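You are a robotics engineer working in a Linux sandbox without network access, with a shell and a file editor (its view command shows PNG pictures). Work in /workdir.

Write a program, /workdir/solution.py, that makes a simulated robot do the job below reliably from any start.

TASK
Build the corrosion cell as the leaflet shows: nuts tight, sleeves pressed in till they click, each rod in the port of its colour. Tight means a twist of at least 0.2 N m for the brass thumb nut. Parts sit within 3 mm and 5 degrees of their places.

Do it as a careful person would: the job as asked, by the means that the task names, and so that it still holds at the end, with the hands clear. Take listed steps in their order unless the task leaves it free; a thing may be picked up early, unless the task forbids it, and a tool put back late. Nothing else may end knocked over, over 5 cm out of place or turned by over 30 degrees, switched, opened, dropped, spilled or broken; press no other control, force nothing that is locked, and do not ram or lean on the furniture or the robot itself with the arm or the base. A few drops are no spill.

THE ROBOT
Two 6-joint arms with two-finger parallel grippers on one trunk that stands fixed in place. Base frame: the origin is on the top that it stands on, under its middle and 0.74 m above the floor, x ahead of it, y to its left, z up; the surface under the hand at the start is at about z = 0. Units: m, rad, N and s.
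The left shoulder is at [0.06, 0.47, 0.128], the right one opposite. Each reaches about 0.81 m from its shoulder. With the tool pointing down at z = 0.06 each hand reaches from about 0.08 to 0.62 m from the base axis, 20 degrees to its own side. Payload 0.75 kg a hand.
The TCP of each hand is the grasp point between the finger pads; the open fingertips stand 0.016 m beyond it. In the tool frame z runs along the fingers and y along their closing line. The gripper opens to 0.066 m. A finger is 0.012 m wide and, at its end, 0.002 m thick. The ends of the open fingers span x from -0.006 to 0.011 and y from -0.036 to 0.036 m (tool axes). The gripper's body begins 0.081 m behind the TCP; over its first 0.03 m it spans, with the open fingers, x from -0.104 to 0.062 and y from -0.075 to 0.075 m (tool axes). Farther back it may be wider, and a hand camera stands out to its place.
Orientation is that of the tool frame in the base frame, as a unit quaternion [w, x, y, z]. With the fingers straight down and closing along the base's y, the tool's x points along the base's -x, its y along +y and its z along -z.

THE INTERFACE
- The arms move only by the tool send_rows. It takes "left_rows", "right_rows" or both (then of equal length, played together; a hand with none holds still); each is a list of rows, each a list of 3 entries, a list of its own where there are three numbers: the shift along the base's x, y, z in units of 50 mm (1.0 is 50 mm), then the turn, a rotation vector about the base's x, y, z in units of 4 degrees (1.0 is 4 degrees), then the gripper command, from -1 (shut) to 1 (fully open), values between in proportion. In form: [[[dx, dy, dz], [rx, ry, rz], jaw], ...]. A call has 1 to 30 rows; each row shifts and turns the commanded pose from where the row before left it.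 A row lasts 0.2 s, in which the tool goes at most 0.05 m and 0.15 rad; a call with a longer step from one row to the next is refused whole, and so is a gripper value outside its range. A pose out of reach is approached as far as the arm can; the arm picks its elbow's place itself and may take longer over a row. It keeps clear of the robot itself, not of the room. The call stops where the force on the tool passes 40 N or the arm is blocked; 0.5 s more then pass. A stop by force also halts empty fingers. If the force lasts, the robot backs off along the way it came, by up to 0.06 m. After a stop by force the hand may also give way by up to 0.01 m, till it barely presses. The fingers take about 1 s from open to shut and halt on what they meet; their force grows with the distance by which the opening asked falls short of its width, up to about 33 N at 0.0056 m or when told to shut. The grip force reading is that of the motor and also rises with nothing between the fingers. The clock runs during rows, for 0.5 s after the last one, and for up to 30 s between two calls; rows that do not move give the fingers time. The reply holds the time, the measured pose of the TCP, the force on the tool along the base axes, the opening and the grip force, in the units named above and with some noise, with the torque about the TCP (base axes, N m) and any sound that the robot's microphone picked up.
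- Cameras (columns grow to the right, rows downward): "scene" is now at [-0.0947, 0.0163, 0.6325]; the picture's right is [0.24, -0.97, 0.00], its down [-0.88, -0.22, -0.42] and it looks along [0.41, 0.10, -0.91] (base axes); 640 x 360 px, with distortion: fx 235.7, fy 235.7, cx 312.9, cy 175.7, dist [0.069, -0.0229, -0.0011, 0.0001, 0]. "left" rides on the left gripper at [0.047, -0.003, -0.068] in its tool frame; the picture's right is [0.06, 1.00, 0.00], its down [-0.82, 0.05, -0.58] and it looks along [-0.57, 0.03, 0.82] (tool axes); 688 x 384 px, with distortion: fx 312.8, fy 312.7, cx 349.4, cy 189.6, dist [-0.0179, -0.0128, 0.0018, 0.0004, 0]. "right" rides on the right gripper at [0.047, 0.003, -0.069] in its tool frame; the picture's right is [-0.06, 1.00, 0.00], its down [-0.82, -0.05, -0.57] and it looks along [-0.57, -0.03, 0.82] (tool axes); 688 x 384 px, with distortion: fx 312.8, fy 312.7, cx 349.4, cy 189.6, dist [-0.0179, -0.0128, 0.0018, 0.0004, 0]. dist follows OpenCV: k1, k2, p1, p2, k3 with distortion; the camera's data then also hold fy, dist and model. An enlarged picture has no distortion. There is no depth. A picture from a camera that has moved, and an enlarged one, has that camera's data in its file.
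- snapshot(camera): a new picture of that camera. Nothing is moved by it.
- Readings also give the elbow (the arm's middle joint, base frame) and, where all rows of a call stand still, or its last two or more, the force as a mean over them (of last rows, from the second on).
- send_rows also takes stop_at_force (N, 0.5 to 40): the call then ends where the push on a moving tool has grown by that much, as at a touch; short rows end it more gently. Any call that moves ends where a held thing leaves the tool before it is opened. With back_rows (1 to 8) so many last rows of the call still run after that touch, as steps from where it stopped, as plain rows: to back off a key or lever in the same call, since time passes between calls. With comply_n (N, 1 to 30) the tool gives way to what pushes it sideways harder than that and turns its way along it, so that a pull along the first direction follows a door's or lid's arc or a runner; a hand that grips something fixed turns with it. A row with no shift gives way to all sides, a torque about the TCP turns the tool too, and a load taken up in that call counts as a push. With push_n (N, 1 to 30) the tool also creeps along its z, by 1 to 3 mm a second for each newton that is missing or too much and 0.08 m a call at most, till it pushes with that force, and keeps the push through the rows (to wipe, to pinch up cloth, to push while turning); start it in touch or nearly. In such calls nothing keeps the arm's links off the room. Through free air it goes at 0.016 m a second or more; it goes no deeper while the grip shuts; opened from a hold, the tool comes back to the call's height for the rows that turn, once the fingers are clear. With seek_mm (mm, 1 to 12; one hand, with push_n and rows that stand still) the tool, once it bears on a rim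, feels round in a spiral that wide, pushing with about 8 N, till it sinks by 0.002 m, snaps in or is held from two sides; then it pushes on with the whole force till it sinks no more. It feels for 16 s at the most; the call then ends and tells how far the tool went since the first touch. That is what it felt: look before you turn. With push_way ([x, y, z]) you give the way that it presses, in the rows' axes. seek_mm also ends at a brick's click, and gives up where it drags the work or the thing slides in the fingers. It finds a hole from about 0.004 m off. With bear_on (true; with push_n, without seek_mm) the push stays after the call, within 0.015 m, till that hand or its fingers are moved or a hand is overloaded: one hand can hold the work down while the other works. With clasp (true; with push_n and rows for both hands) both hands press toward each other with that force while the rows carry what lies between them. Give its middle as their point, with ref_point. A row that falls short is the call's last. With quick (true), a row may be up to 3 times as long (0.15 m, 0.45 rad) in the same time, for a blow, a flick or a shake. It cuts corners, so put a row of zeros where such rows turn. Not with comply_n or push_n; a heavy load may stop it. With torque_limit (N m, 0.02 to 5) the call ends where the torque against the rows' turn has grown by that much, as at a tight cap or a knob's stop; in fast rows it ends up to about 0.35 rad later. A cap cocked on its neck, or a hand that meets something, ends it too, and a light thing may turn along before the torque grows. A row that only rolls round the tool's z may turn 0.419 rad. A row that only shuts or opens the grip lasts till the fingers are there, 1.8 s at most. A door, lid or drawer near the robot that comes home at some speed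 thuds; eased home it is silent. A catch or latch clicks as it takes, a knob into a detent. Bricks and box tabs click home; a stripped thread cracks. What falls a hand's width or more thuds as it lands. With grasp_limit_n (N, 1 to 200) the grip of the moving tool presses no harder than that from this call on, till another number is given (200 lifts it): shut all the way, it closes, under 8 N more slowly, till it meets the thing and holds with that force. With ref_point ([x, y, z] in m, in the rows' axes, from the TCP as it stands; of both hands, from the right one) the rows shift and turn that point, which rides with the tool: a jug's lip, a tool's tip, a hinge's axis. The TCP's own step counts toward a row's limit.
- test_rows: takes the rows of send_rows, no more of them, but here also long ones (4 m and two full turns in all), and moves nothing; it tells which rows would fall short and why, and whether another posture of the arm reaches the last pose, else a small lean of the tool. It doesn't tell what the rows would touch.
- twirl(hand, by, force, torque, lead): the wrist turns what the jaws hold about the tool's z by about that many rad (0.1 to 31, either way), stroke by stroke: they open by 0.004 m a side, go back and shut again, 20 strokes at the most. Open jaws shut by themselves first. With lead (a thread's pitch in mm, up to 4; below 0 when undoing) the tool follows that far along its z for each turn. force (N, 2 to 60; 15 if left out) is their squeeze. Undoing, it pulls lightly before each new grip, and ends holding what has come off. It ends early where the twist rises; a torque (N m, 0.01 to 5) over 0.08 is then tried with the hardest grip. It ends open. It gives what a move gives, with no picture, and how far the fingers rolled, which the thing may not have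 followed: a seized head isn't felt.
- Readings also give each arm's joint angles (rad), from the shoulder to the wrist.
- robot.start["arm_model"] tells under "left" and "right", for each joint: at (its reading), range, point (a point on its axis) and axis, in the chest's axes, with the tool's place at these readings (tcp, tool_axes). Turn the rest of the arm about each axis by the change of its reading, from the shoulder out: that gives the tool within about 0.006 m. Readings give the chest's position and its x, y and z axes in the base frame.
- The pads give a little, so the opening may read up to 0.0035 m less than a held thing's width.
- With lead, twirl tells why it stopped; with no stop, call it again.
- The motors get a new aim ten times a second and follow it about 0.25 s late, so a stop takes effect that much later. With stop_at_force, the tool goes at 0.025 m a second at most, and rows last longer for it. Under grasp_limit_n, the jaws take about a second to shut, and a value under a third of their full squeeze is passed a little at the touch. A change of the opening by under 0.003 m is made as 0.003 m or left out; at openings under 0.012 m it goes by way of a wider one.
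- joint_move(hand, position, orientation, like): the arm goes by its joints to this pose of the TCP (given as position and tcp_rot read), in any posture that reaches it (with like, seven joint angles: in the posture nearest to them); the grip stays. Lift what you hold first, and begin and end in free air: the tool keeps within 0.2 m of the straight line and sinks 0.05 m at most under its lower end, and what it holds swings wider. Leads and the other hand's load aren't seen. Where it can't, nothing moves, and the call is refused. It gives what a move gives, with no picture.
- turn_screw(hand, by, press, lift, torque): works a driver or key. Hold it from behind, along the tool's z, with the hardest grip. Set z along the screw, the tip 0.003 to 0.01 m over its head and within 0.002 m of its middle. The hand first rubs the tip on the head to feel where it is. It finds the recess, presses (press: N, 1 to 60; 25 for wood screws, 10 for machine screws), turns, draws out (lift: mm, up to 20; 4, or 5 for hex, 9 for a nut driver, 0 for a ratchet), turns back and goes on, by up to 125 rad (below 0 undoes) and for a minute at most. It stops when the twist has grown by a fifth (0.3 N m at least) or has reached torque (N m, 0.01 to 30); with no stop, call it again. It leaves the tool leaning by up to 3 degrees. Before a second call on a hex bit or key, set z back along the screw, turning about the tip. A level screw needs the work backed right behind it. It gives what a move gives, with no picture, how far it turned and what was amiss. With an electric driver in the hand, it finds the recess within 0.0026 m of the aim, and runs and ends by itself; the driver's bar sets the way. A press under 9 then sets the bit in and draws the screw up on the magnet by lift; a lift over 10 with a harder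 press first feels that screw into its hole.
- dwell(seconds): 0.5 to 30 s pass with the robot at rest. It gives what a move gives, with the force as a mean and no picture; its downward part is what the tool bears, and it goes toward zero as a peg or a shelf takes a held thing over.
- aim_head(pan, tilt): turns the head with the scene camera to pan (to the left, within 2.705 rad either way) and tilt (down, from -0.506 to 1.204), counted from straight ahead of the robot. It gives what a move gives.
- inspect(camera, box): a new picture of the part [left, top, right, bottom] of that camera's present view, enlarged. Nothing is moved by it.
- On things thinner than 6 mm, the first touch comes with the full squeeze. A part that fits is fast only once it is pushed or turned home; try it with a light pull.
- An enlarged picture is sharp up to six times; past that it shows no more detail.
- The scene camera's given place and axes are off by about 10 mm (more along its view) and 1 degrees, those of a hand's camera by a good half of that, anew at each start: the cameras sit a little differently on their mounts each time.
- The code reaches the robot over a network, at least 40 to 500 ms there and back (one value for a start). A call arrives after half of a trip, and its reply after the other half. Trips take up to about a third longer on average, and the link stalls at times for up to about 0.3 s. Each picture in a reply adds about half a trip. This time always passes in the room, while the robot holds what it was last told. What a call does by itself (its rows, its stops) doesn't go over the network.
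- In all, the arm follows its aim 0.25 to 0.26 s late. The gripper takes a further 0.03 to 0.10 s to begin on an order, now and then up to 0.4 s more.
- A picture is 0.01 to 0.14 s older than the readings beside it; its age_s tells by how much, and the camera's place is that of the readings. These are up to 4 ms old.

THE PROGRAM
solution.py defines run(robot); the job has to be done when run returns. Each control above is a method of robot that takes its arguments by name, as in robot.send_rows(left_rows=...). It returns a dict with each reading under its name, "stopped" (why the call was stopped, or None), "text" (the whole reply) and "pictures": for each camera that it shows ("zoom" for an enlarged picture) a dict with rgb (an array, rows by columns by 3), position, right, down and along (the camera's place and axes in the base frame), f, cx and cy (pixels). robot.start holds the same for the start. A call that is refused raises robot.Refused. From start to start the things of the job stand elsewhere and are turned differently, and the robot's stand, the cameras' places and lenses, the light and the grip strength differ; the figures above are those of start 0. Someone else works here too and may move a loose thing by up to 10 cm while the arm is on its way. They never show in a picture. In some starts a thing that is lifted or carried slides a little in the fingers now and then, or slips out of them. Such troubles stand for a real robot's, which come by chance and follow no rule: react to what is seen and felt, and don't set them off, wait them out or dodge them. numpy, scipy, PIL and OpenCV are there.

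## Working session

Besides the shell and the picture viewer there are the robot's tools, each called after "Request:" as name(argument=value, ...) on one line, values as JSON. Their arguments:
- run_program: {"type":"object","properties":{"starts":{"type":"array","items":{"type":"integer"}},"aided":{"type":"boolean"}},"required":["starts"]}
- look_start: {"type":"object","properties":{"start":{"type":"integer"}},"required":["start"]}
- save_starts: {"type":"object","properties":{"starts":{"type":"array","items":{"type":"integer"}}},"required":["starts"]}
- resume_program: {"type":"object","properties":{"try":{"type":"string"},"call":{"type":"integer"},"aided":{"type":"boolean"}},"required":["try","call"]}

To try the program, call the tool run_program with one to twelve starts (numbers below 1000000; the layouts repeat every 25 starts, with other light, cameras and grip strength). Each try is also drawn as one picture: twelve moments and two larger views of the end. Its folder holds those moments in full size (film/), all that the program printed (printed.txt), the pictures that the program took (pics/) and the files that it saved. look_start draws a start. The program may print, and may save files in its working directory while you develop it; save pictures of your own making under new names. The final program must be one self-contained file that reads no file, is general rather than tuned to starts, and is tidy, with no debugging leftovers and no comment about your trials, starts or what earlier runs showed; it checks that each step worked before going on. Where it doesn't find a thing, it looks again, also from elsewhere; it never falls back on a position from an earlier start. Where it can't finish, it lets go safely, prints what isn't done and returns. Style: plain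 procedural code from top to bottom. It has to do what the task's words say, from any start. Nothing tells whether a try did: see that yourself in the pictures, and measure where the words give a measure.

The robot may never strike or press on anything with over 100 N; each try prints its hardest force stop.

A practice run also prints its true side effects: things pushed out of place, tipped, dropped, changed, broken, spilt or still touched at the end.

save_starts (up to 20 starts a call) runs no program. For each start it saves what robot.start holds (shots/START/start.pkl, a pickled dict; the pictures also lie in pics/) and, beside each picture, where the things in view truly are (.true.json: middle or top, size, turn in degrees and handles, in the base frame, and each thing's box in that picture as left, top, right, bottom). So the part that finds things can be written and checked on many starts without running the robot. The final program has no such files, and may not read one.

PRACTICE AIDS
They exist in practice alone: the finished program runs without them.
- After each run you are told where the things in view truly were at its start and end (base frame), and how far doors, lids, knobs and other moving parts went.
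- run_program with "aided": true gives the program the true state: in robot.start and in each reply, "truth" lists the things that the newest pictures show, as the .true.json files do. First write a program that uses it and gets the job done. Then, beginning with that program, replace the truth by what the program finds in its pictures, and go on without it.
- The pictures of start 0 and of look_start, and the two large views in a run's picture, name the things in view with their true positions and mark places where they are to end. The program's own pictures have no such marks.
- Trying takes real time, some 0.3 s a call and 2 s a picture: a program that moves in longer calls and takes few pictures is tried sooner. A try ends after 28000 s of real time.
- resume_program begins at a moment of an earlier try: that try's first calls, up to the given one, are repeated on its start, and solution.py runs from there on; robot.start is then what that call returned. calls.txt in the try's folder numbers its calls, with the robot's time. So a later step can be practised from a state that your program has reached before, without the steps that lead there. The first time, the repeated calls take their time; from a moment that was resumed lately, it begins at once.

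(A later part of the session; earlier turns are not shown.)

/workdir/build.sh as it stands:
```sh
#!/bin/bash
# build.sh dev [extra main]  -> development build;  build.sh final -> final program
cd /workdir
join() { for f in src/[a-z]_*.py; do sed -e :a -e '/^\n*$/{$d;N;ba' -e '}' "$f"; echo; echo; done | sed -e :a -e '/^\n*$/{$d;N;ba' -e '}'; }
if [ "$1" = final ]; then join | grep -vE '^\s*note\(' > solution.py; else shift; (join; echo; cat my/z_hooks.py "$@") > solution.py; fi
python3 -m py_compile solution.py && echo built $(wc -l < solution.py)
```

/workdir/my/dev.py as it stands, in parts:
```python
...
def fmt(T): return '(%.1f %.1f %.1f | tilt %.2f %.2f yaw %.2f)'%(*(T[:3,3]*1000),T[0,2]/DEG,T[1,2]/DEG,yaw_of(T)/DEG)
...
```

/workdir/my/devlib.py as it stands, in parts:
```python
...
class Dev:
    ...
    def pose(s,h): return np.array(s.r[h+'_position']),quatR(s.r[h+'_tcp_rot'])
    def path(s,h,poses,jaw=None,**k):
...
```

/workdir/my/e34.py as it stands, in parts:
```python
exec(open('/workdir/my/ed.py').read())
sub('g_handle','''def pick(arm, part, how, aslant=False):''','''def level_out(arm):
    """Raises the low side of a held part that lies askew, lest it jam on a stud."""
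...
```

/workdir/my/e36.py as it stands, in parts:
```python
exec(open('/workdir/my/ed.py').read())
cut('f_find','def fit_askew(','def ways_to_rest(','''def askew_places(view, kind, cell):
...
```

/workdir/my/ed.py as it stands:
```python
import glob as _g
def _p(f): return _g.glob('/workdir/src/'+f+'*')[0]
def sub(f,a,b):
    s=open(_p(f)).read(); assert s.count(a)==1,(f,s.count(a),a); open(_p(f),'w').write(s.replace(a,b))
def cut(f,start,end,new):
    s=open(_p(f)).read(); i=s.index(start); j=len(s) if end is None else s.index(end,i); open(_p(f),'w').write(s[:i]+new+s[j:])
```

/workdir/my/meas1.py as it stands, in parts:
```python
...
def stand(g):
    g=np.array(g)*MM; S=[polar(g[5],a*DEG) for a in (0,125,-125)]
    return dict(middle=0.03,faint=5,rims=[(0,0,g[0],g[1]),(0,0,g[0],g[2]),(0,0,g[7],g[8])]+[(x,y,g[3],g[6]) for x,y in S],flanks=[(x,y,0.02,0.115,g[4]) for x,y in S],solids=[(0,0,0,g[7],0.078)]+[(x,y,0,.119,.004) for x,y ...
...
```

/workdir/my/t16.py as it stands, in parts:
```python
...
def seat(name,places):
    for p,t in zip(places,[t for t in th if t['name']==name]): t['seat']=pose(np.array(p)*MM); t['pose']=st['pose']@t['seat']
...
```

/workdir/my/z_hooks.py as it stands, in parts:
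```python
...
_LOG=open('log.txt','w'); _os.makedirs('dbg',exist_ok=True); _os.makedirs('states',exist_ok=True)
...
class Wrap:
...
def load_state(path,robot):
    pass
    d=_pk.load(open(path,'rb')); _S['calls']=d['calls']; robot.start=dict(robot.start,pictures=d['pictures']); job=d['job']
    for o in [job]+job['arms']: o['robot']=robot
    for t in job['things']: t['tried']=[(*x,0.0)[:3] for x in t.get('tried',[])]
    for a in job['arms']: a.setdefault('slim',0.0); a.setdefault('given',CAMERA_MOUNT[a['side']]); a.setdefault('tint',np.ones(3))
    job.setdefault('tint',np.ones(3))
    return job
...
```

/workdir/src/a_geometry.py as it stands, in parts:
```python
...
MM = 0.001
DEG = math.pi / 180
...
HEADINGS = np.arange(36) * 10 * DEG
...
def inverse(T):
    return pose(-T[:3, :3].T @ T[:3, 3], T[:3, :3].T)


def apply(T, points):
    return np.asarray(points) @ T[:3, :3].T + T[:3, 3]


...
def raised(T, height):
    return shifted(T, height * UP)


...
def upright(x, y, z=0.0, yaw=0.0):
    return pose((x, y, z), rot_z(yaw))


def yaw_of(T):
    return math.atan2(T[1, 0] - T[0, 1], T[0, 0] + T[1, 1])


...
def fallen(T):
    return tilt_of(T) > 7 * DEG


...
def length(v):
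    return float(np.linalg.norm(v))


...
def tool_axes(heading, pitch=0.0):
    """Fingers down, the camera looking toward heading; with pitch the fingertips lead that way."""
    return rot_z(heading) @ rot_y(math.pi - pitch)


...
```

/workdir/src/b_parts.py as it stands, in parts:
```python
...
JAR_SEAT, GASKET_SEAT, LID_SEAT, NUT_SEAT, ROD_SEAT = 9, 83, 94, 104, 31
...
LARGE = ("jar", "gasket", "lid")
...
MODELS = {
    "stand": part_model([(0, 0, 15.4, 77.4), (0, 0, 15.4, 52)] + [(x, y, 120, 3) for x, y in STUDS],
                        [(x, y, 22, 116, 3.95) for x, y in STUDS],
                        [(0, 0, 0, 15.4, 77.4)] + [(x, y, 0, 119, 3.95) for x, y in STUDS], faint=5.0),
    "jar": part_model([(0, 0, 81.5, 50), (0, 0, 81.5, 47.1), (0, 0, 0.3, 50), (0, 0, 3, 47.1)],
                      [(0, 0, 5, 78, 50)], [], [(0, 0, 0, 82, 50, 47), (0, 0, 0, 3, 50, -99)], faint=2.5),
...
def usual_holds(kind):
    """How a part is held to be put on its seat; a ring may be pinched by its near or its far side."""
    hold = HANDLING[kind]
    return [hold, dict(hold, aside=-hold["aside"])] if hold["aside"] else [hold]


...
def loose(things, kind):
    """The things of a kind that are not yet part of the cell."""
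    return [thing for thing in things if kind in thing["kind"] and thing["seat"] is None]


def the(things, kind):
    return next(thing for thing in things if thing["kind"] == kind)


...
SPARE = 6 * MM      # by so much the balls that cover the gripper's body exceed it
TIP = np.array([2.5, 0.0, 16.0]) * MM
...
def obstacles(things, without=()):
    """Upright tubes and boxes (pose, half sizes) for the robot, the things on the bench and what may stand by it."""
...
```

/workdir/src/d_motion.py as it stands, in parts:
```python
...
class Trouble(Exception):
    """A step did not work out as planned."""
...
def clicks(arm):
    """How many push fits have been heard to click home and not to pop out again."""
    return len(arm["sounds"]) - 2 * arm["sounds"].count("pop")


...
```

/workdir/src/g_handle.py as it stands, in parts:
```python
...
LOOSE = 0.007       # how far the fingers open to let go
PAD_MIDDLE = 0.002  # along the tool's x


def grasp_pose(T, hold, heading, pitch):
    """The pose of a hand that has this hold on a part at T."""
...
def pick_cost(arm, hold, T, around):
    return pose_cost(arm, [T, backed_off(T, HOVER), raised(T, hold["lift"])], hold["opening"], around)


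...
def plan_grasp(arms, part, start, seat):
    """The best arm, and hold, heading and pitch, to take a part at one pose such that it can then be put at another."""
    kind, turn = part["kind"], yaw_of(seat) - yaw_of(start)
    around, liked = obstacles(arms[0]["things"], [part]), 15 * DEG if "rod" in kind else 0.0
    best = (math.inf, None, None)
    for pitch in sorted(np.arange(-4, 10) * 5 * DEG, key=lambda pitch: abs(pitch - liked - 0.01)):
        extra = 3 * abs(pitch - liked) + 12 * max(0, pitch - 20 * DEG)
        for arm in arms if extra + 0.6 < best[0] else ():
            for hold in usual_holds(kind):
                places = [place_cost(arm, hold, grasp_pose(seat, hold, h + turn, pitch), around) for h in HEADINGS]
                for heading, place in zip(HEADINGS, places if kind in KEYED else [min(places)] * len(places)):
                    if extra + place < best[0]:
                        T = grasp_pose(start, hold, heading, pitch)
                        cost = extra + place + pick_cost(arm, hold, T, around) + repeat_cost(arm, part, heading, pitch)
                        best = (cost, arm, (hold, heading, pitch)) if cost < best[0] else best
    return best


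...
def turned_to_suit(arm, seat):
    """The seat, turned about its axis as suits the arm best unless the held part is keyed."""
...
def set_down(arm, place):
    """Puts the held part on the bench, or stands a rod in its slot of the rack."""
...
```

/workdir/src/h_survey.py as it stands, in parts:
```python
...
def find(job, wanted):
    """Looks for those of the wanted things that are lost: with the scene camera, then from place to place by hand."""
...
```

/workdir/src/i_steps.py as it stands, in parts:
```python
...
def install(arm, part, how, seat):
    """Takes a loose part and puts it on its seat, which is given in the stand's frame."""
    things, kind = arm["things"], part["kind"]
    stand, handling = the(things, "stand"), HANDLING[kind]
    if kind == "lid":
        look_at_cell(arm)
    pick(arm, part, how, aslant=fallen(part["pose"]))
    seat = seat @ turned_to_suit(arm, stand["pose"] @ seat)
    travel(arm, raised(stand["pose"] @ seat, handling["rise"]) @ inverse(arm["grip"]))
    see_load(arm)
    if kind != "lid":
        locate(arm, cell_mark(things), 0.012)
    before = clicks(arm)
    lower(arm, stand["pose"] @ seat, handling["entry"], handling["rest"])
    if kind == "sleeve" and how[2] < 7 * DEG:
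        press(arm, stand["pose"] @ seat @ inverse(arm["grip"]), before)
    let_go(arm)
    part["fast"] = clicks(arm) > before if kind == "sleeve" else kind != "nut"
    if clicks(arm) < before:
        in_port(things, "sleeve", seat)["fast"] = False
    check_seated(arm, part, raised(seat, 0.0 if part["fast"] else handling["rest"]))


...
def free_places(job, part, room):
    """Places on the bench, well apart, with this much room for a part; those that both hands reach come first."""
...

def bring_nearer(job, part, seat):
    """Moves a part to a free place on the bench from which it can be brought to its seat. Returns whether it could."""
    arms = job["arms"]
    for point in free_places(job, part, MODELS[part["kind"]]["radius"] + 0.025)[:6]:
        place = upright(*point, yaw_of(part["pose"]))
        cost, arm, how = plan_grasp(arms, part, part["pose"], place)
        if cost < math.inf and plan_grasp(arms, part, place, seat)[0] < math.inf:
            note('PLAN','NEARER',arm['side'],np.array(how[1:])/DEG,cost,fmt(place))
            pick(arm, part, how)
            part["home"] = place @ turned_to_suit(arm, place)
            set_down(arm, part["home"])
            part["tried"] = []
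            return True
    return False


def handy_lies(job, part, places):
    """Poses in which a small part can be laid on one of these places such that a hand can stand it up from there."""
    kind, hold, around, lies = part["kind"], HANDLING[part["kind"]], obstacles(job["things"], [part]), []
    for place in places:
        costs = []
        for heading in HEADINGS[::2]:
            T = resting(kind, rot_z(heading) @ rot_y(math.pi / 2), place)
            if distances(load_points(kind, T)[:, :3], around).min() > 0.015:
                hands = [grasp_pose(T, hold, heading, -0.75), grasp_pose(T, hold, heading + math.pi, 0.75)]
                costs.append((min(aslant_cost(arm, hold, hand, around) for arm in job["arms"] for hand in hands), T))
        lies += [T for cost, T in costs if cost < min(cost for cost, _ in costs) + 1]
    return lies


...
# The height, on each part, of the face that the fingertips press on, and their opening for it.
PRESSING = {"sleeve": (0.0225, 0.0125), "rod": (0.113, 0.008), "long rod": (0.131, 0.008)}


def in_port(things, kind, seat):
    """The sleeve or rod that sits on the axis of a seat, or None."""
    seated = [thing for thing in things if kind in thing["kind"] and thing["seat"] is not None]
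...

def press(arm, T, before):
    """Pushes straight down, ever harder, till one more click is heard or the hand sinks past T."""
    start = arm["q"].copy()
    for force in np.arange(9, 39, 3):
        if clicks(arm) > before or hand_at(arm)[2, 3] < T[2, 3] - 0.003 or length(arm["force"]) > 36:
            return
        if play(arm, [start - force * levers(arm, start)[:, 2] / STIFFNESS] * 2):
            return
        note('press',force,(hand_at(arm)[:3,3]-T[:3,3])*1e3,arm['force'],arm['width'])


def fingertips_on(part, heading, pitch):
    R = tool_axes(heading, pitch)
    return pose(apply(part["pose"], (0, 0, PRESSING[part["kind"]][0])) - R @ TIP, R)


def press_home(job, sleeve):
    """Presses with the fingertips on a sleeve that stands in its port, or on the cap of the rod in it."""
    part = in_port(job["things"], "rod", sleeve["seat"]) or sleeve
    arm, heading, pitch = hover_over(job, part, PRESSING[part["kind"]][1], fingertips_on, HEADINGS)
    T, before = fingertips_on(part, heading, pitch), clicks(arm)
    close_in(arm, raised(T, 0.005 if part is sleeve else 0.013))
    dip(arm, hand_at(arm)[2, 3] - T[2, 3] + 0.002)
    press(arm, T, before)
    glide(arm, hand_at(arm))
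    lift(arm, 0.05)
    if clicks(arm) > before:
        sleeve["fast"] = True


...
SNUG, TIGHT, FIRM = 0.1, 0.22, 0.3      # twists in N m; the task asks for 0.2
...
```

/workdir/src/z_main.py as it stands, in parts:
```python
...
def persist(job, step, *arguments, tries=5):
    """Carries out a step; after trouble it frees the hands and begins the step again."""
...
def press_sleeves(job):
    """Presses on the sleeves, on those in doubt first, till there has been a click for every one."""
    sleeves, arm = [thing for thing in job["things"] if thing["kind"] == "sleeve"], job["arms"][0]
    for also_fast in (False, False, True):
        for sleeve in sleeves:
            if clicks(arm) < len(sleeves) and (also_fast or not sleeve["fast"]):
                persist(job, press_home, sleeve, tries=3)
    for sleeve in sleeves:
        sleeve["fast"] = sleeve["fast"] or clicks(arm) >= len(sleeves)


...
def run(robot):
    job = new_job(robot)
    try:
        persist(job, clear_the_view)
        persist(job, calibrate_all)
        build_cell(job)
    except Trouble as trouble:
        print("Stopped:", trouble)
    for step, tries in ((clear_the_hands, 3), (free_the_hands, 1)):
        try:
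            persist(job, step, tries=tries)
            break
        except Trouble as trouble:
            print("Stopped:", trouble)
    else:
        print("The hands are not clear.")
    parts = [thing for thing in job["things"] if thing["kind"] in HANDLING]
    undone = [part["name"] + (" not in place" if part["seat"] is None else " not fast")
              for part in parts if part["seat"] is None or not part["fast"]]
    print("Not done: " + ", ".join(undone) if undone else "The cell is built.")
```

```bash
cd /workdir && python3 - <<'E'
exec(open('/workdir/my/ed.py').read())
sub('i_steps','''def press(arm, T, before):
    """Pushes straight down, ever harder, till one more click is heard or the hand sinks past T."""
    start = arm["q"].copy()
    for force in np.arange(9, 39, 3):
''','''def press(arm, T, before, forces):
    """Pushes straight down, ever harder, till one more click is heard or the hand sinks past T."""
    start = arm["q"].copy()
    for force in forces:
''')
sub('i_steps','''PRESSING = {"sleeve": (0.0225, 0.0125), "rod": (0.113, 0.008), "long rod": (0.131, 0.008)}
''','''PRESSING = {"sleeve": (0.0225, 0.0125), "rod": (0.113, 0.008), "long rod": (0.131, 0.008)}

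# Series of pushes in N. Friction shows in the force reading and can end a fine series before a stiff sleeve clicks.
GENTLE_PUSHES, FIRM_PUSHES, HARD_PUSHES = range(9, 39, 3), (15, 34), (15, 40)
''')
sub('i_steps','''press(arm, stand["pose"] @ seat @ inverse(arm["grip"]), before)''','''press(arm, stand["pose"] @ seat @ inverse(arm["grip"]), before, GENTLE_PUSHES)''')
sub('i_steps','''def fingertips_on(part, heading, pitch):
    R = tool_axes(heading, pitch)
    return pose(apply(part["pose"], (0, 0, PRESSING[part["kind"]][0])) - R @ TIP, R)
''','''def fingertips_on(part, heading, pitch):
    """The pose of a hand that bears on the middle of a part's top; if it leans, with its fingertips' lower corners."""
    R, contact = tool_axes(heading, pitch), TIP + (5 * MM * min(1, pitch / (4 * DEG)), 0, 0)
    return pose(apply(part["pose"], (0, 0, PRESSING[part["kind"]][0])) - R @ contact, R)
''')
sub('i_steps','def press_home(job, sleeve):','def press_home(job, sleeve, forces):')
sub('i_steps','    press(arm, T, before)\n','    press(arm, T, before, forces)\n')
sub('z_main','''    for also_fast in (False, False, True):
        for sleeve in sleeves:
            if clicks(arm) < len(sleeves) and (also_fast or not sleeve["fast"]):
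                persist(job, press_home, sleeve, tries=3)
''','''    rounds = [(GENTLE_PUSHES, False)] + [(FIRM_PUSHES, False), (HARD_PUSHES, False)] * 2 + [(FIRM_PUSHES, True)]
    for forces, also_fast in rounds:
        for sleeve in sleeves:
            if clicks(arm) < len(sleeves) and (also_fast or not sleeve["fast"]):
                persist(job, press_home, sleeve, forces, tries=3)
''')
E
cat > my/y10.py <<'E'
SHIFT=0
def fingertips_on(part, heading, pitch):
    R = tool_axes(heading, pitch)
    corner = TIP + (SHIFT * MM * min(1, pitch / (3 * DEG)), 0, 0)
    return pose(apply(part["pose"], (0, 0, PRESSING[part["kind"]][0])) - R @ corner, R)
def run(robot):
    global SHIFT
    robot=Wrap(robot)
    job=load_state('/workdir/runs/067_start49/states/764.pkl',robot)
    s=[t for t in job['things'] if t['kind']=='sleeve' and not t['fast']]
    for SHIFT,F in ((-6,FIRM_PUSHES),(-6,HARD_PUSHES),(-4.5,FIRM_PUSHES),(5,FIRM_PUSHES)):
        persist(job,press_home,s[0],F,tries=1)
        print('shift',SHIFT,F,'fast',s[0]['fast'])
        if s[0]['fast']: break
    _LOG.flush(); print(''.join(l[l.index(']')+2:120].rstrip()+'\n' for l in open('log.txt') if '] press' in l or ' > ' in l))
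E
./build.sh dev my/y10.py
for s in 74 99; do grep -E 'PLAN' runs/067_start$s/log.txt | grep -E 'sleeve|NEARER' | cut -c1-110 | tail -8; done
```

```text
built 2667
[672|1307|1557] PLAN RESCUE sleeve (494.9 -28.4 0.0 | tilt 0.0 0.0 yaw 0.0) inf None
[672|1307|1561] PLAN RESCUE sleeve (494.9 -28.4 0.0 | tilt 0.0 0.0 yaw 0.0) inf None
[672|1307|1563] PLAN RESCUE sleeve (494.9 -28.4 0.0 | tilt 0.0 0.0 yaw 0.0) inf None
[672|1307|1565] PLAN sleeve None None inf 1
[672|1307|1587] PLAN RESCUE sleeve (494.9 -28.4 0.0 | tilt 0.0 0.0 yaw 0.0) inf None
[672|1307|1590] PLAN RESCUE sleeve (494.9 -28.4 0.0 | tilt 0.0 0.0 yaw 0.0) inf None
[672|1307|1593] PLAN RESCUE sleeve (494.9 -28.4 0.0 | tilt 0.0 0.0 yaw 0.0) inf None
[672|1307|1596] PLAN sleeve right [110.  25.] 11.208417826674431 2
[649|1212|1532] PLAN sleeve right [340.  15.] 3.4670805779134377 0
[673|1258|1602] PLAN sleeve None None inf 0
[673|1258|1627] PLAN RESCUE sleeve (495.5 -31.2 0.0 | tilt 0.0 0.0 yaw 0.0) inf None
[673|1258|1632] PLAN RESCUE sleeve (495.5 -31.2 0.0 | tilt 0.0 0.0 yaw 0.0) inf None
[673|1258|1635] PLAN RESCUE sleeve (495.5 -31.2 0.0 | tilt 0.0 0.0 yaw 0.0) inf None
[673|1258|1637] PLAN sleeve None None inf 1
[673|1258|1663] PLAN RESCUE sleeve (495.5 -31.2 0.0 | tilt 0.0 0.0 yaw 0.0) 4.109190752444583 ('right', np.flo
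[694|1329|1721] PLAN sleeve left [270.  10.] 2.971602848563765 1
```

Request:
resume_program(try="067_start49", call=764, aided=true)

```text
start 49: the program ran to its end; ended at 1680 s after 8 calls; force stops 0; side effects: none; picture: runs/072_start49/film.png
truly, at the start (base frame, m): cell stand middle [0.358, 0.002, 0.06], turned -92.0 degrees; glass jar middle [0.151, 0.08, 0.041], turned 5.0 degrees; orange rim gasket middle [0.366, 0.177, 0.006], turned 12.0 degrees; white cell lid middle [0.335, 0.407, 0.014], turned -81.0 degrees; green specimen rod middle [0.461, -0.306, 0.077], turned -89.0 degrees; purple gas tube middle [0.463, -0.398, 0.068], turned -89.0 degrees; red graphite rod middle [0.46, -0.168, 0.068], turned -89.0 degrees; red graphite rod middle [0.462, -0.352, 0.068], turned -89.0 degrees; blue reference electrode middle [0.461, -0.26, 0.068], turned -89.0 degrees; yellow temperature probe middle [0.46, -0.214, 0.068], turned -89.0 degrees; brass thumb nut middle [0.564, -0.235, 0.008], turned 26.0 degrees; brass thumb nut middle [0.128, -0.137, 0.008], turned -155.0 degrees; brass thumb nut middle [0.266, -0.176, 0.008], turned 170.0 degrees; black port sleeve middle [0.477, -0.018, 0.012], turned 116.0 degrees; black port sleeve middle [0.301, -0.43, 0.012], turned -22.0 degrees; black port sleeve middle [0.381, -0.176, 0.012], turned 87.0 degrees
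truly, at the end (base frame, m): cell stand middle [0.364, 0.0, 0.06], turned -97.0 degrees; glass jar middle [0.365, 0.0, 0.05], turned 70.0 degrees; white cell lid middle [0.364, 0.0, 0.108], turned -97.0 degrees; green specimen rod middle [0.461, -0.306, 0.077], turned -89.0 degrees; purple gas tube middle [0.463, -0.398, 0.068], turned -89.0 degrees; red graphite rod middle [0.46, -0.168, 0.068], turned -89.0 degrees; red graphite rod middle [0.462, -0.352, 0.068], turned -89.0 degrees; blue reference electrode middle [0.461, -0.26, 0.068], turned -89.0 degrees; yellow temperature probe middle [0.46, -0.214, 0.068], turned -89.0 degrees; brass thumb nut middle [0.321, -0.048, 0.111], turned -134.0 degrees; brass thumb nut middle [0.334, 0.058, 0.111], turned 161.0 degrees; brass thumb nut middle [0.429, -0.008, 0.111], turned -121.0 degrees; black port sleeve middle [0.364, 0.0, 0.125], turned 55.0 degrees; black port sleeve middle [0.37, -0.032, 0.107], turned -91.0 degrees; black port sleeve middle [0.34, 0.023, 0.107], turned 153.0 degrees; black port sleeve middle [0.335, -0.016, 0.107], turned -35.0 degrees
shift -6 (15, 34) fast True
   > send_rows F [-0.9, 2.9, 10.7] w 0.0128 | heard: snap
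press 15 [-2.94  0.98 -1.35] [-0.9  2.9 10.7] 0.0128
```

```bash
cd /workdir && cat > my/y11.py <<'E'
def run(robot):
    robot=Wrap(robot)
    job=load_state('/workdir/runs/067_start49/states/764.pkl',robot)
    S=[t for t in job['things'] if t['kind']=='sleeve']
    c=[t for t in S if not t['fast']][0]
    others=sorted([t for t in S if t is not c],key=lambda t:-t['pose'][0,3])
    for s,F in ((c,FIRM_PUSHES),(c,HARD_PUSHES),(others[0],HARD_PUSHES),(others[-1],HARD_PUSHES)):
        persist(job,press_home,s,F,tries=1)
    _LOG.flush(); print(''.join(l[l.index(']')+2:150].rstrip()+'\n' for l in open('log.txt') if '] press' in l or ' > ' in l or 'UPRIGHT' in l))
E
./build.sh dev my/y11.py; grep -n "^SPARE" src/*.py | cut -c1-200; cat > my/t_room.py <<'E'
exec(open('/workdir/my/dev.py').read())
note=lambda *a:None
for run,st in (('067_start49',702),('067_start74',672),('067_start99',673)):
  for st in (st,75):
    fs=sorted(glob.glob(f'/workdir/runs/{run}/states/*.pkl'),key=lambda f:abs(int(os.path.basename(f)[:-4])-st))
    job=pickle.load(open(fs[0],'rb'))['job']; things=job['things']
    P=[t for t in things if t['kind']=='sleeve' and t['seat'] is None and t['pose'] is not None]
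    if not P: print(run,st,'no poses'); continue
    p=min(P,key=lambda t:length(t['pose'][:2,3]-(0.49,-0.03)))
    out=[]
    for doubt,slim in ((0,0),(-1,0),(-1,0.35),(-1,0.7),(-1,1.0)):
        the(things,'leaflet')['doubt']=doubt*SPARE
        for a in job['arms']: a['slim']=slim*SPARE
        place=upright(*free_places(job,p,0.04)[0],0)
        out.append(round(plan_grasp(job['arms'],p,p['pose'],place)[0],1))
    print(run,os.path.basename(fs[0]),p['pose'][:2,3]*1e3,'leaflet',fmt(the(things,'leaflet')['pose']),out,flush=True)
E
timeout 500 python3 my/t_room.py
```

```text
built 2661
src/b_parts.py:157:SPARE = 6 * MM      # by so much the balls that cover the gripper's body exceed it
067_start49 702.pkl [494.52 -29.87] leaflet (536.0 8.0 0.0 | tilt 0.00 0.00 yaw -2.00) [inf, inf, inf, np.float64(8.3), np.float64(6.9)]
067_start49 75.pkl [494.52 -29.87] leaflet (536.0 8.0 0.0 | tilt 0.00 0.00 yaw -2.00) [np.float64(3.2), np.float64(3.0), np.float64(3.0), np.float64(3.0), np.float64(2.9)]
067_start74 672.pkl [494.86 -28.39] leaflet (536.0 12.0 0.0 | tilt 0.00 0.00 yaw -2.00) [inf, inf, inf, np.float64(9.5), np.float64(7.1)]
067_start74 74.pkl [494.86 -28.39] leaflet (536.0 12.0 0.0 | tilt 0.00 0.00 yaw -2.00) [np.float64(3.3), np.float64(3.0), np.float64(3.0), np.float64(3.0), np.float64(2.9)]
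067_start99 673.pkl [495.51 -31.24] leaflet (538.0 8.0 0.0 | tilt 0.00 0.00 yaw -2.00) [inf, inf, inf, np.float64(7.1), np.float64(6.4)]
067_start99 74.pkl [495.51 -31.24] leaflet (538.0 8.0 0.0 | tilt 0.00 0.00 yaw -2.00) [np.float64(3.2), np.float64(3.0), np.float64(3.0), np.float64(3.0), np.float64(2.9)]
```

Request:
resume_program(try="067_start49", call=764, aided=true)

```text
start 49: the program ran to its end; ended at 1756 s after 46 calls; force stops 2, the hardest at 45 N; side effects: none; picture: runs/073_start49/film.png
truly, at the start (base frame, m): cell stand middle [0.358, 0.002, 0.06], turned -92.0 degrees; glass jar middle [0.151, 0.08, 0.041], turned 5.0 degrees; orange rim gasket middle [0.366, 0.177, 0.006], turned 12.0 degrees; white cell lid middle [0.335, 0.407, 0.014], turned -81.0 degrees; green specimen rod middle [0.461, -0.306, 0.077], turned -89.0 degrees; purple gas tube middle [0.463, -0.398, 0.068], turned -89.0 degrees; red graphite rod middle [0.46, -0.168, 0.068], turned -89.0 degrees; red graphite rod middle [0.462, -0.352, 0.068], turned -89.0 degrees; blue reference electrode middle [0.461, -0.26, 0.068], turned -89.0 degrees; yellow temperature probe middle [0.46, -0.214, 0.068], turned -89.0 degrees; brass thumb nut middle [0.564, -0.235, 0.008], turned 26.0 degrees; brass thumb nut middle [0.128, -0.137, 0.008], turned -155.0 degrees; brass thumb nut middle [0.266, -0.176, 0.008], turned 170.0 degrees; black port sleeve middle [0.477, -0.018, 0.012], turned 116.0 degrees; black port sleeve middle [0.301, -0.43, 0.012], turned -22.0 degrees; black port sleeve middle [0.381, -0.176, 0.012], turned 87.0 degrees
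truly, at the end (base frame, m): cell stand middle [0.364, 0.0, 0.06], turned -97.0 degrees; glass jar middle [0.365, 0.0, 0.05], turned 70.0 degrees; white cell lid middle [0.364, 0.0, 0.108], turned -97.0 degrees; green specimen rod middle [0.461, -0.306, 0.077], turned -89.0 degrees; red graphite rod middle [0.46, -0.168, 0.068], turned -89.0 degrees; blue reference electrode middle [0.461, -0.26, 0.068], turned -89.0 degrees; yellow temperature probe middle [0.46, -0.214, 0.068], turned -89.0 degrees; brass thumb nut middle [0.321, -0.048, 0.111], turned -134.0 degrees; brass thumb nut middle [0.334, 0.058, 0.111], turned 161.0 degrees; brass thumb nut middle [0.429, -0.008, 0.111], turned -121.0 degrees; black port sleeve middle [0.364, 0.0, 0.125], turned 56.0 degrees; black port sleeve middle [0.37, -0.032, 0.107], turned -91.0 degrees; black port sleeve middle [0.34, 0.023, 0.107], turned 153.0 degrees; black port sleeve middle [0.335, -0.016, 0.107], turned -35.0 degrees; black port sleeve middle [0.397, -0.004, 0.107], turned 86.0 degrees; black port sleeve middle [0.378, 0.03, 0.107], turned 123.0 degrees
UPRIGHT sleeve left -56.14050453901264 7.499999999999999 2.503844478315295
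press 15 [-0.6  -0.64 -0.27] [ 2.3 -3.8 13.4] 0.0128
   > send_rows F [4.0, -5.1, 30.3] w 0.0128 | heard: snap
press 34 [-0.52 -0.78 -1.81] [ 4.  -5.1 30.3] 0.0128
UPRIGHT sleeve left -56.15018204886922 7.499999999999999 2.508108905222453
press 15 [ 0.18 -1.76 -0.52] [ 2.  -2.2 13.4] 0.0128
press 40 [ 0.   -2.05 -0.79] [-1.3  2.9 34. ] 0.0128
UPRIGHT sleeve left -53.84068396791849 10.5 3.9214568810362507
press 15 [ 0.1  -0.4  -0.14] [ 12.9 -16.5  18.1] 0.0128
   > send_rows F [-4.2, 6.0, -1.3] w 0.0125 | stops so far: 1, the hardest at 45 N / stopped in row 3 (left hand): the force on the tool
UPRIGHT sleeve right 386.7949616169018 0.0 0.9686249766996291
press 15 [ 0.04 -0.97  2.13] [-4.8 -8.5  6.5] 0.0128
   > send_rows F [1.6, 1.9, 2.1] w 0.0125 | stops so far: 2, the hardest at 45 N / stopped in row 2 (right hand): the force on the tool
```

```bash
cd /workdir && grep -n "^LARGE" src/*.py | cut -c1-120; grep -n "^def obstacles" -A24 src/b_parts.py | cut -c1-150; grep -n "^def loose" -A3 src/*.py | cut -c1-160; python3 - <<'E'
exec(open('/workdir/my/ed.py').read())
sub('i_steps','''def handy_lies(job, part, places):''','''def shut_in(job, part):
    """Whether no hand could take a standing part any more once the lid, with what it carries, is on the stand."""
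    things, cell = job["things"], the(job["things"], "stand")["pose"]
    lids = [dict(the(things, "lid"), pose=raised(cell, (LID_SEAT + z) * MM)) for z in (0, 16)]
    around = obstacles(lids + [thing for thing in things if thing["kind"] not in LARGE + ("nut", "sleeve")])
    return all(pick_cost(arm, hold, grasp_pose(part["pose"], hold, heading, pitch * DEG), around) == math.inf
               for pitch in (0, 10, 20, 30, 40, -10) for arm in job["arms"]
               for hold in usual_holds(part["kind"]) for heading in HEADINGS)


def make_room(job):
    """Moves the nuts and sleeves that the cell would shut in to free places."""
    things = job["things"]
    find(job, things)
    for part in loose(things, "nut") + loose(things, "sleeve"):
        if len(part["tried"]) < 3 and not fallen(part["pose"]) and shut_in(job, part):
            bring_nearer(job, part, raised(the(things, "stand")["pose"], 0.13))


def handy_lies(job, part, places):''')
sub('z_main','''        persist(job, calibrate_all)
''','''        persist(job, calibrate_all)
        persist(job, make_room, tries=10)
''')
E
cat > my/t_room.py <<'E'
exec(open('/workdir/my/dev.py').read())
import time,re
note=lambda *a:None
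seen={}
for d in sorted(sum([glob.glob(f'/workdir/runs/{b}_start*') for b in ('055','057','058','059','065','067')],[]))[::-1]:
    s=int(d.split('start')[1]); L=open(d+'/log.txt').read()
    m=re.search(r"\[(\d+)\|[^\n]*STEP install_next \['gasket'\]",L)
    if not m or seen.get(s%25,0)>=2: continue
    seen[s%25]=seen.get(s%25,0)+1
    job=pickle.load(open(f'{d}/states/{m.group(1)}.pkl','rb'))['job']; things=job['things']
    for a in job['arms']: a['slim']=0.0
    t0=time.time()
    P=[p for p in loose(things,'nut')+loose(things,'sleeve') if p['pose'] is not None and shut_in(job,p)]
    hard=[l.split('PLAN')[1][:28] for l in L.split('\n') if re.search(r'PLAN (nut|sleeve) (left|right).* [12]$',l) or 'PLAN NEARER' in l]
    if P or hard: print(s%25,os.path.basename(d),[(p['kind'],np.round(p['pose'][:2,3]*1e3).tolist()) for p in P],hard,'%.1fs'%(time.time()-t0),flush=True)
print(sorted(seen))
E
timeout 550 python3 my/t_room.py | cut -c1-200
```

```text
src/b_parts.py:11:LARGE = ("jar", "gasket", "lid")
205:def obstacles(things, without=()):
206-    """Upright tubes and boxes (pose, half sizes) for the robot, the things on the bench and what may stand by it."""
207-    tubes, boxes = list(ROBOT_FEET), [MAST] + SURROUNDINGS
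208-    for thing in things:
209-        T, pad = thing["pose"], thing["doubt"]
210-        if any(thing is other for other in without) or T is None:
211-            continue
212-        if thing["kind"] == "leaflet":
213-            boxes.append((T @ pose((0.088, 0, 0.125), rot_y(0.548)), np.add((0.012, 0.22, 0.158), pad)))
214-            boxes.append((T @ pose((0.14, 0, 0.04)), np.add((0.08, 0.21, 0.05), pad)))
215-        elif thing["kind"] == "rack":
216-            boxes.append((T @ pose((0, 0, 0.02)), (0.021 + pad, 0.139 + pad, 0.023)))
217-        else:
218-            for x, y, z0, z1, outer, inner in MODELS[thing["kind"]]["tubes"]:
219-                low, high = apply(T, [(x, y, z0), (x, y, z1)])
220-                if tilt_of(T) < 0.3:
221-                    tubes.append((*(low[:2] + high[:2]) / 2, low[2], high[2] + pad / 3, outer + pad, inner - pad))
222-                else:
223-                    boxes.append((pose((low + high) / 2, T[:3, :3]), (outer, outer, (z1 - z0) / 2)))
224-    return np.array(tubes), boxes
225-
226-
227-def distances(points, around):
228-    """Distance from each point to the nearest obstacle, the bench's top included."""
229-    tubes, boxes = around
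src/b_parts.py:131:def loose(things, kind):
src/b_parts.py-132-    """The things of a kind that are not yet part of the cell."""
src/b_parts.py-133-    return [thing for thing in things if kind in thing["kind"] and thing["seat"] is None]
src/b_parts.py-134-
24 067_start99 [('sleeve', [496.0, -31.0])] [' sleeve left [270.  10.] 2.9'] 0.8s
24 067_start74 [('sleeve', [495.0, -28.0])] [' sleeve right [110.  25.] 11'] 0.9s
11 065_start261 [('nut', [121.0, -32.0])] [] 2.1s
14 059_start264 [('sleeve', [141.0, -378.0])] [] 0.2s
14 059_start239 [('sleeve', [143.0, -379.0])] [] 0.2s
11 058_start236 [('nut', [121.0, -32.0])] [] 2.0s
[0, 1, 2, 3, 4, 5, 6, 7, 8, 9, 10, 11, 12, 13, 14, 15, 16, 17, 18, 19, 24]
```

```bash
cd /workdir && python3 - <<'E'
exec(open('/workdir/my/ed.py').read())
sub('i_steps','''    return all(pick_cost(arm, hold, grasp_pose(part["pose"], hold, heading, pitch * DEG), around) == math.inf
               for pitch in (0, 10, 20, 30, 40, -10) for arm in job["arms"]
               for hold in usual_holds(part["kind"]) for heading in HEADINGS)
''','''    return all(pick_cost(arm, hold, grasp_pose(part["pose"], hold, heading, pitch), around) == math.inf
               for pitch in PITCHES for arm in job["arms"]
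               for hold in usual_holds(part["kind"]) for heading in HEADINGS)
''')
sub('g_handle','''PAD_MIDDLE = 0.002  # along the tool's x
''','''PAD_MIDDLE = 0.002  # along the tool's x
PITCHES = np.arange(-4, 10) * 5 * DEG
''')
sub('g_handle','for pitch in sorted(np.arange(-4, 10) * 5 * DEG, key','for pitch in sorted(PITCHES, key')
E
timeout 550 python3 my/t_room.py | cut -c1-200; grep -n '"doubt"' src/*.py | cut -c1-170; ./build.sh dev; cp -r src my/backup/src_e38
```

```text
24 067_start99 [('sleeve', [496.0, -31.0])] [' sleeve left [270.  10.] 2.9'] 1.3s
24 067_start74 [('sleeve', [495.0, -28.0])] [' sleeve right [110.  25.] 11'] 1.3s
11 065_start261 [('nut', [121.0, -32.0])] [] 4.1s
11 058_start236 [('nut', [121.0, -32.0])] [] 4.0s
[0, 1, 2, 3, 4, 5, 6, 7, 8, 9, 10, 11, 12, 13, 14, 15, 16, 17, 18, 19, 24]
src/b_parts.py:209:        T, pad = thing["pose"], thing["doubt"]
src/h_survey.py:216:        thing["doubt"], thing["pose"] = 0.0, thing["pose"] if thing["kind"] in KEYED else None
src/i_steps.py:158:    the(job["things"], "leaflet")["doubt"] = -SPARE if level else 0.0
built 2673
```

```bash
cd /workdir && python3 - <<'E'
exec(open('/workdir/my/ed.py').read())
cut('i_steps','def bring_nearer(job, part, seat):','def handy_lies(job, part, places):','''def move_to(job, part, places):
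    """Stands a part on the first of these poses on the bench that a hand can bring it to. Returns whether it could."""
    for place in places:
        cost, arm, how = plan_grasp(job["arms"], part, part["pose"], place)
        if cost < math.inf:
            note('PLAN','NEARER',arm['side'],np.array(how[1:])/DEG,cost,fmt(place))
            pick(arm, part, how)
            part["home"] = place @ turned_to_suit(arm, place)
            set_down(arm, part["home"])
            part["tried"] = []
            return True
    return False


def bring_nearer(job, part, seat):
    """Moves a part to a free place on the bench from which it can be brought to its seat. Returns whether it could."""
    points = free_places(job, part, MODELS[part["kind"]]["radius"] + 0.025)[:6]
    places = [upright(*point, yaw_of(part["pose"])) for point in points]
    return move_to(job, part, (place for place in places if plan_grasp(job["arms"], part, place, seat)[0] < math.inf))


def shut_in(job, kind, T):
    """Whether no hand could take a part that stands at T once the lid, with what it carries, is on the stand."""
    things, cell = job["things"], the(job["things"], "stand")["pose"]
    lids = [dict(the(things, "lid"), pose=raised(cell, (LID_SEAT + z) * MM)) for z in (0, 16)]
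    around = obstacles(lids + [thing for thing in things if thing["kind"] not in LARGE + ("nut", "sleeve")])
    return all(pick_cost(arm, hold, grasp_pose(T, hold, heading, pitch), around) == math.inf
               for pitch in PITCHES for arm in job["arms"] for hold in usual_holds(kind) for heading in HEADINGS)


def make_room(job):
    """Moves the nuts and sleeves that the cell would shut in to free places."""
    things = job["things"]
    find(job, things)
    for part in loose(things, "nut") + loose(things, "sleeve"):
        if len(part["tried"]) < 3 and not fallen(part["pose"]) and shut_in(job, part["kind"], part["pose"]):
            places = [pose(point) for point in free_places(job, part, 0.07)[:4] + free_places(job, part, 0.045)[:4]]
            move_to(job, part, (place for place in places if not shut_in(job, part["kind"], place)))


''')
E
grep -c "def handy_lies" src/i_steps.py; grep -h 'PLAN nut' runs/065_start261/log.txt | cut -c1-90
cat > my/t_room.py <<'E'
exec(open('/workdir/my/dev.py').read())
import time,re
def note(*a): print('   ',*a)
def pick(arm,part,how): print('    pick',part['kind'],part['pose'][:2,3]*1e3); raise Trouble('x')
find=lambda *a:None
for d in ('067_start49','067_start74','065_start261','058_start236','065_start275'):
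    d='/workdir/runs/'+d; L=open(d+'/log.txt').read()
    m=re.search(r"\[(\d+)\|[^\n]*STEP install_next \['jar'\]",L)
    job=pickle.load(open(f'{d}/states/{m.group(1)}.pkl','rb'))['job']; things=job['things']
    job['things'][:]=[t for t in things if t['pose'] is not None or t['kind']=='lid']
    print(d[-12:],len(job['things']),fmt(the(things,'stand')['pose'])); t0=time.time()
    try: make_room(job)
    except Trouble: pass
    print('    %.1f s'%(time.time()-t0))
E
timeout 550 python3 my/t_room.py | cut -c1-160; ./build.sh dev; rm -rf my/backup/src_e38; cp -r src my/backup/src_e38
```

```text
1
[197|427|658] PLAN nut right [60.  0.] 2.0566805552583483 0
[226|487|732] PLAN nut right [20.  5.] 2.6172071080710944 0
[256|548|811] PLAN nut right [20.  0.] 2.01272304025464 0
[275|581|849] PLAN nut right [350.   0.] 2.039030274581071 0
/067_start49 21 (375.9 -6.5 0.0 | tilt 0.00 0.00 yaw -3.00)
    PLAN NEARER right [80. 30.] 6.2152916304733985 (120.0 210.0 0.0 | tilt 0.00 0.00 yaw 0.00)
    pick sleeve [494.52 -29.87]
    5.4 s
/067_start74 21 (376.2 -5.6 0.0 | tilt 0.00 0.00 yaw -2.85)
    PLAN NEARER right [80. 30.] 6.297784581959503 (120.0 210.0 0.0 | tilt 0.00 0.00 yaw 0.00)
    pick sleeve [494.86 -28.39]
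    5.1 s
065_start261 21 (247.1 -3.7 0.0 | tilt 0.00 0.00 yaw -2.81)
    PLAN NEARER right [20.  0.] 1.5718345711575217 (120.0 -240.0 0.0 | tilt 0.00 0.00 yaw 0.00)
    pick nut [121.02 -31.76]
    5.5 s
058_start236 21 (247.1 -3.6 0.0 | tilt 0.00 0.00 yaw -2.82)
    PLAN NEARER right [20.  0.] 1.5718524327198242 (120.0 -240.0 0.0 | tilt 0.00 0.00 yaw 0.00)
    pick nut [120.94 -31.55]
    5.6 s
065_start275 21 (156.8 -61.7 0.0 | tilt 0.00 0.00 yaw 25.23)
    0.2 s
built 2678
```

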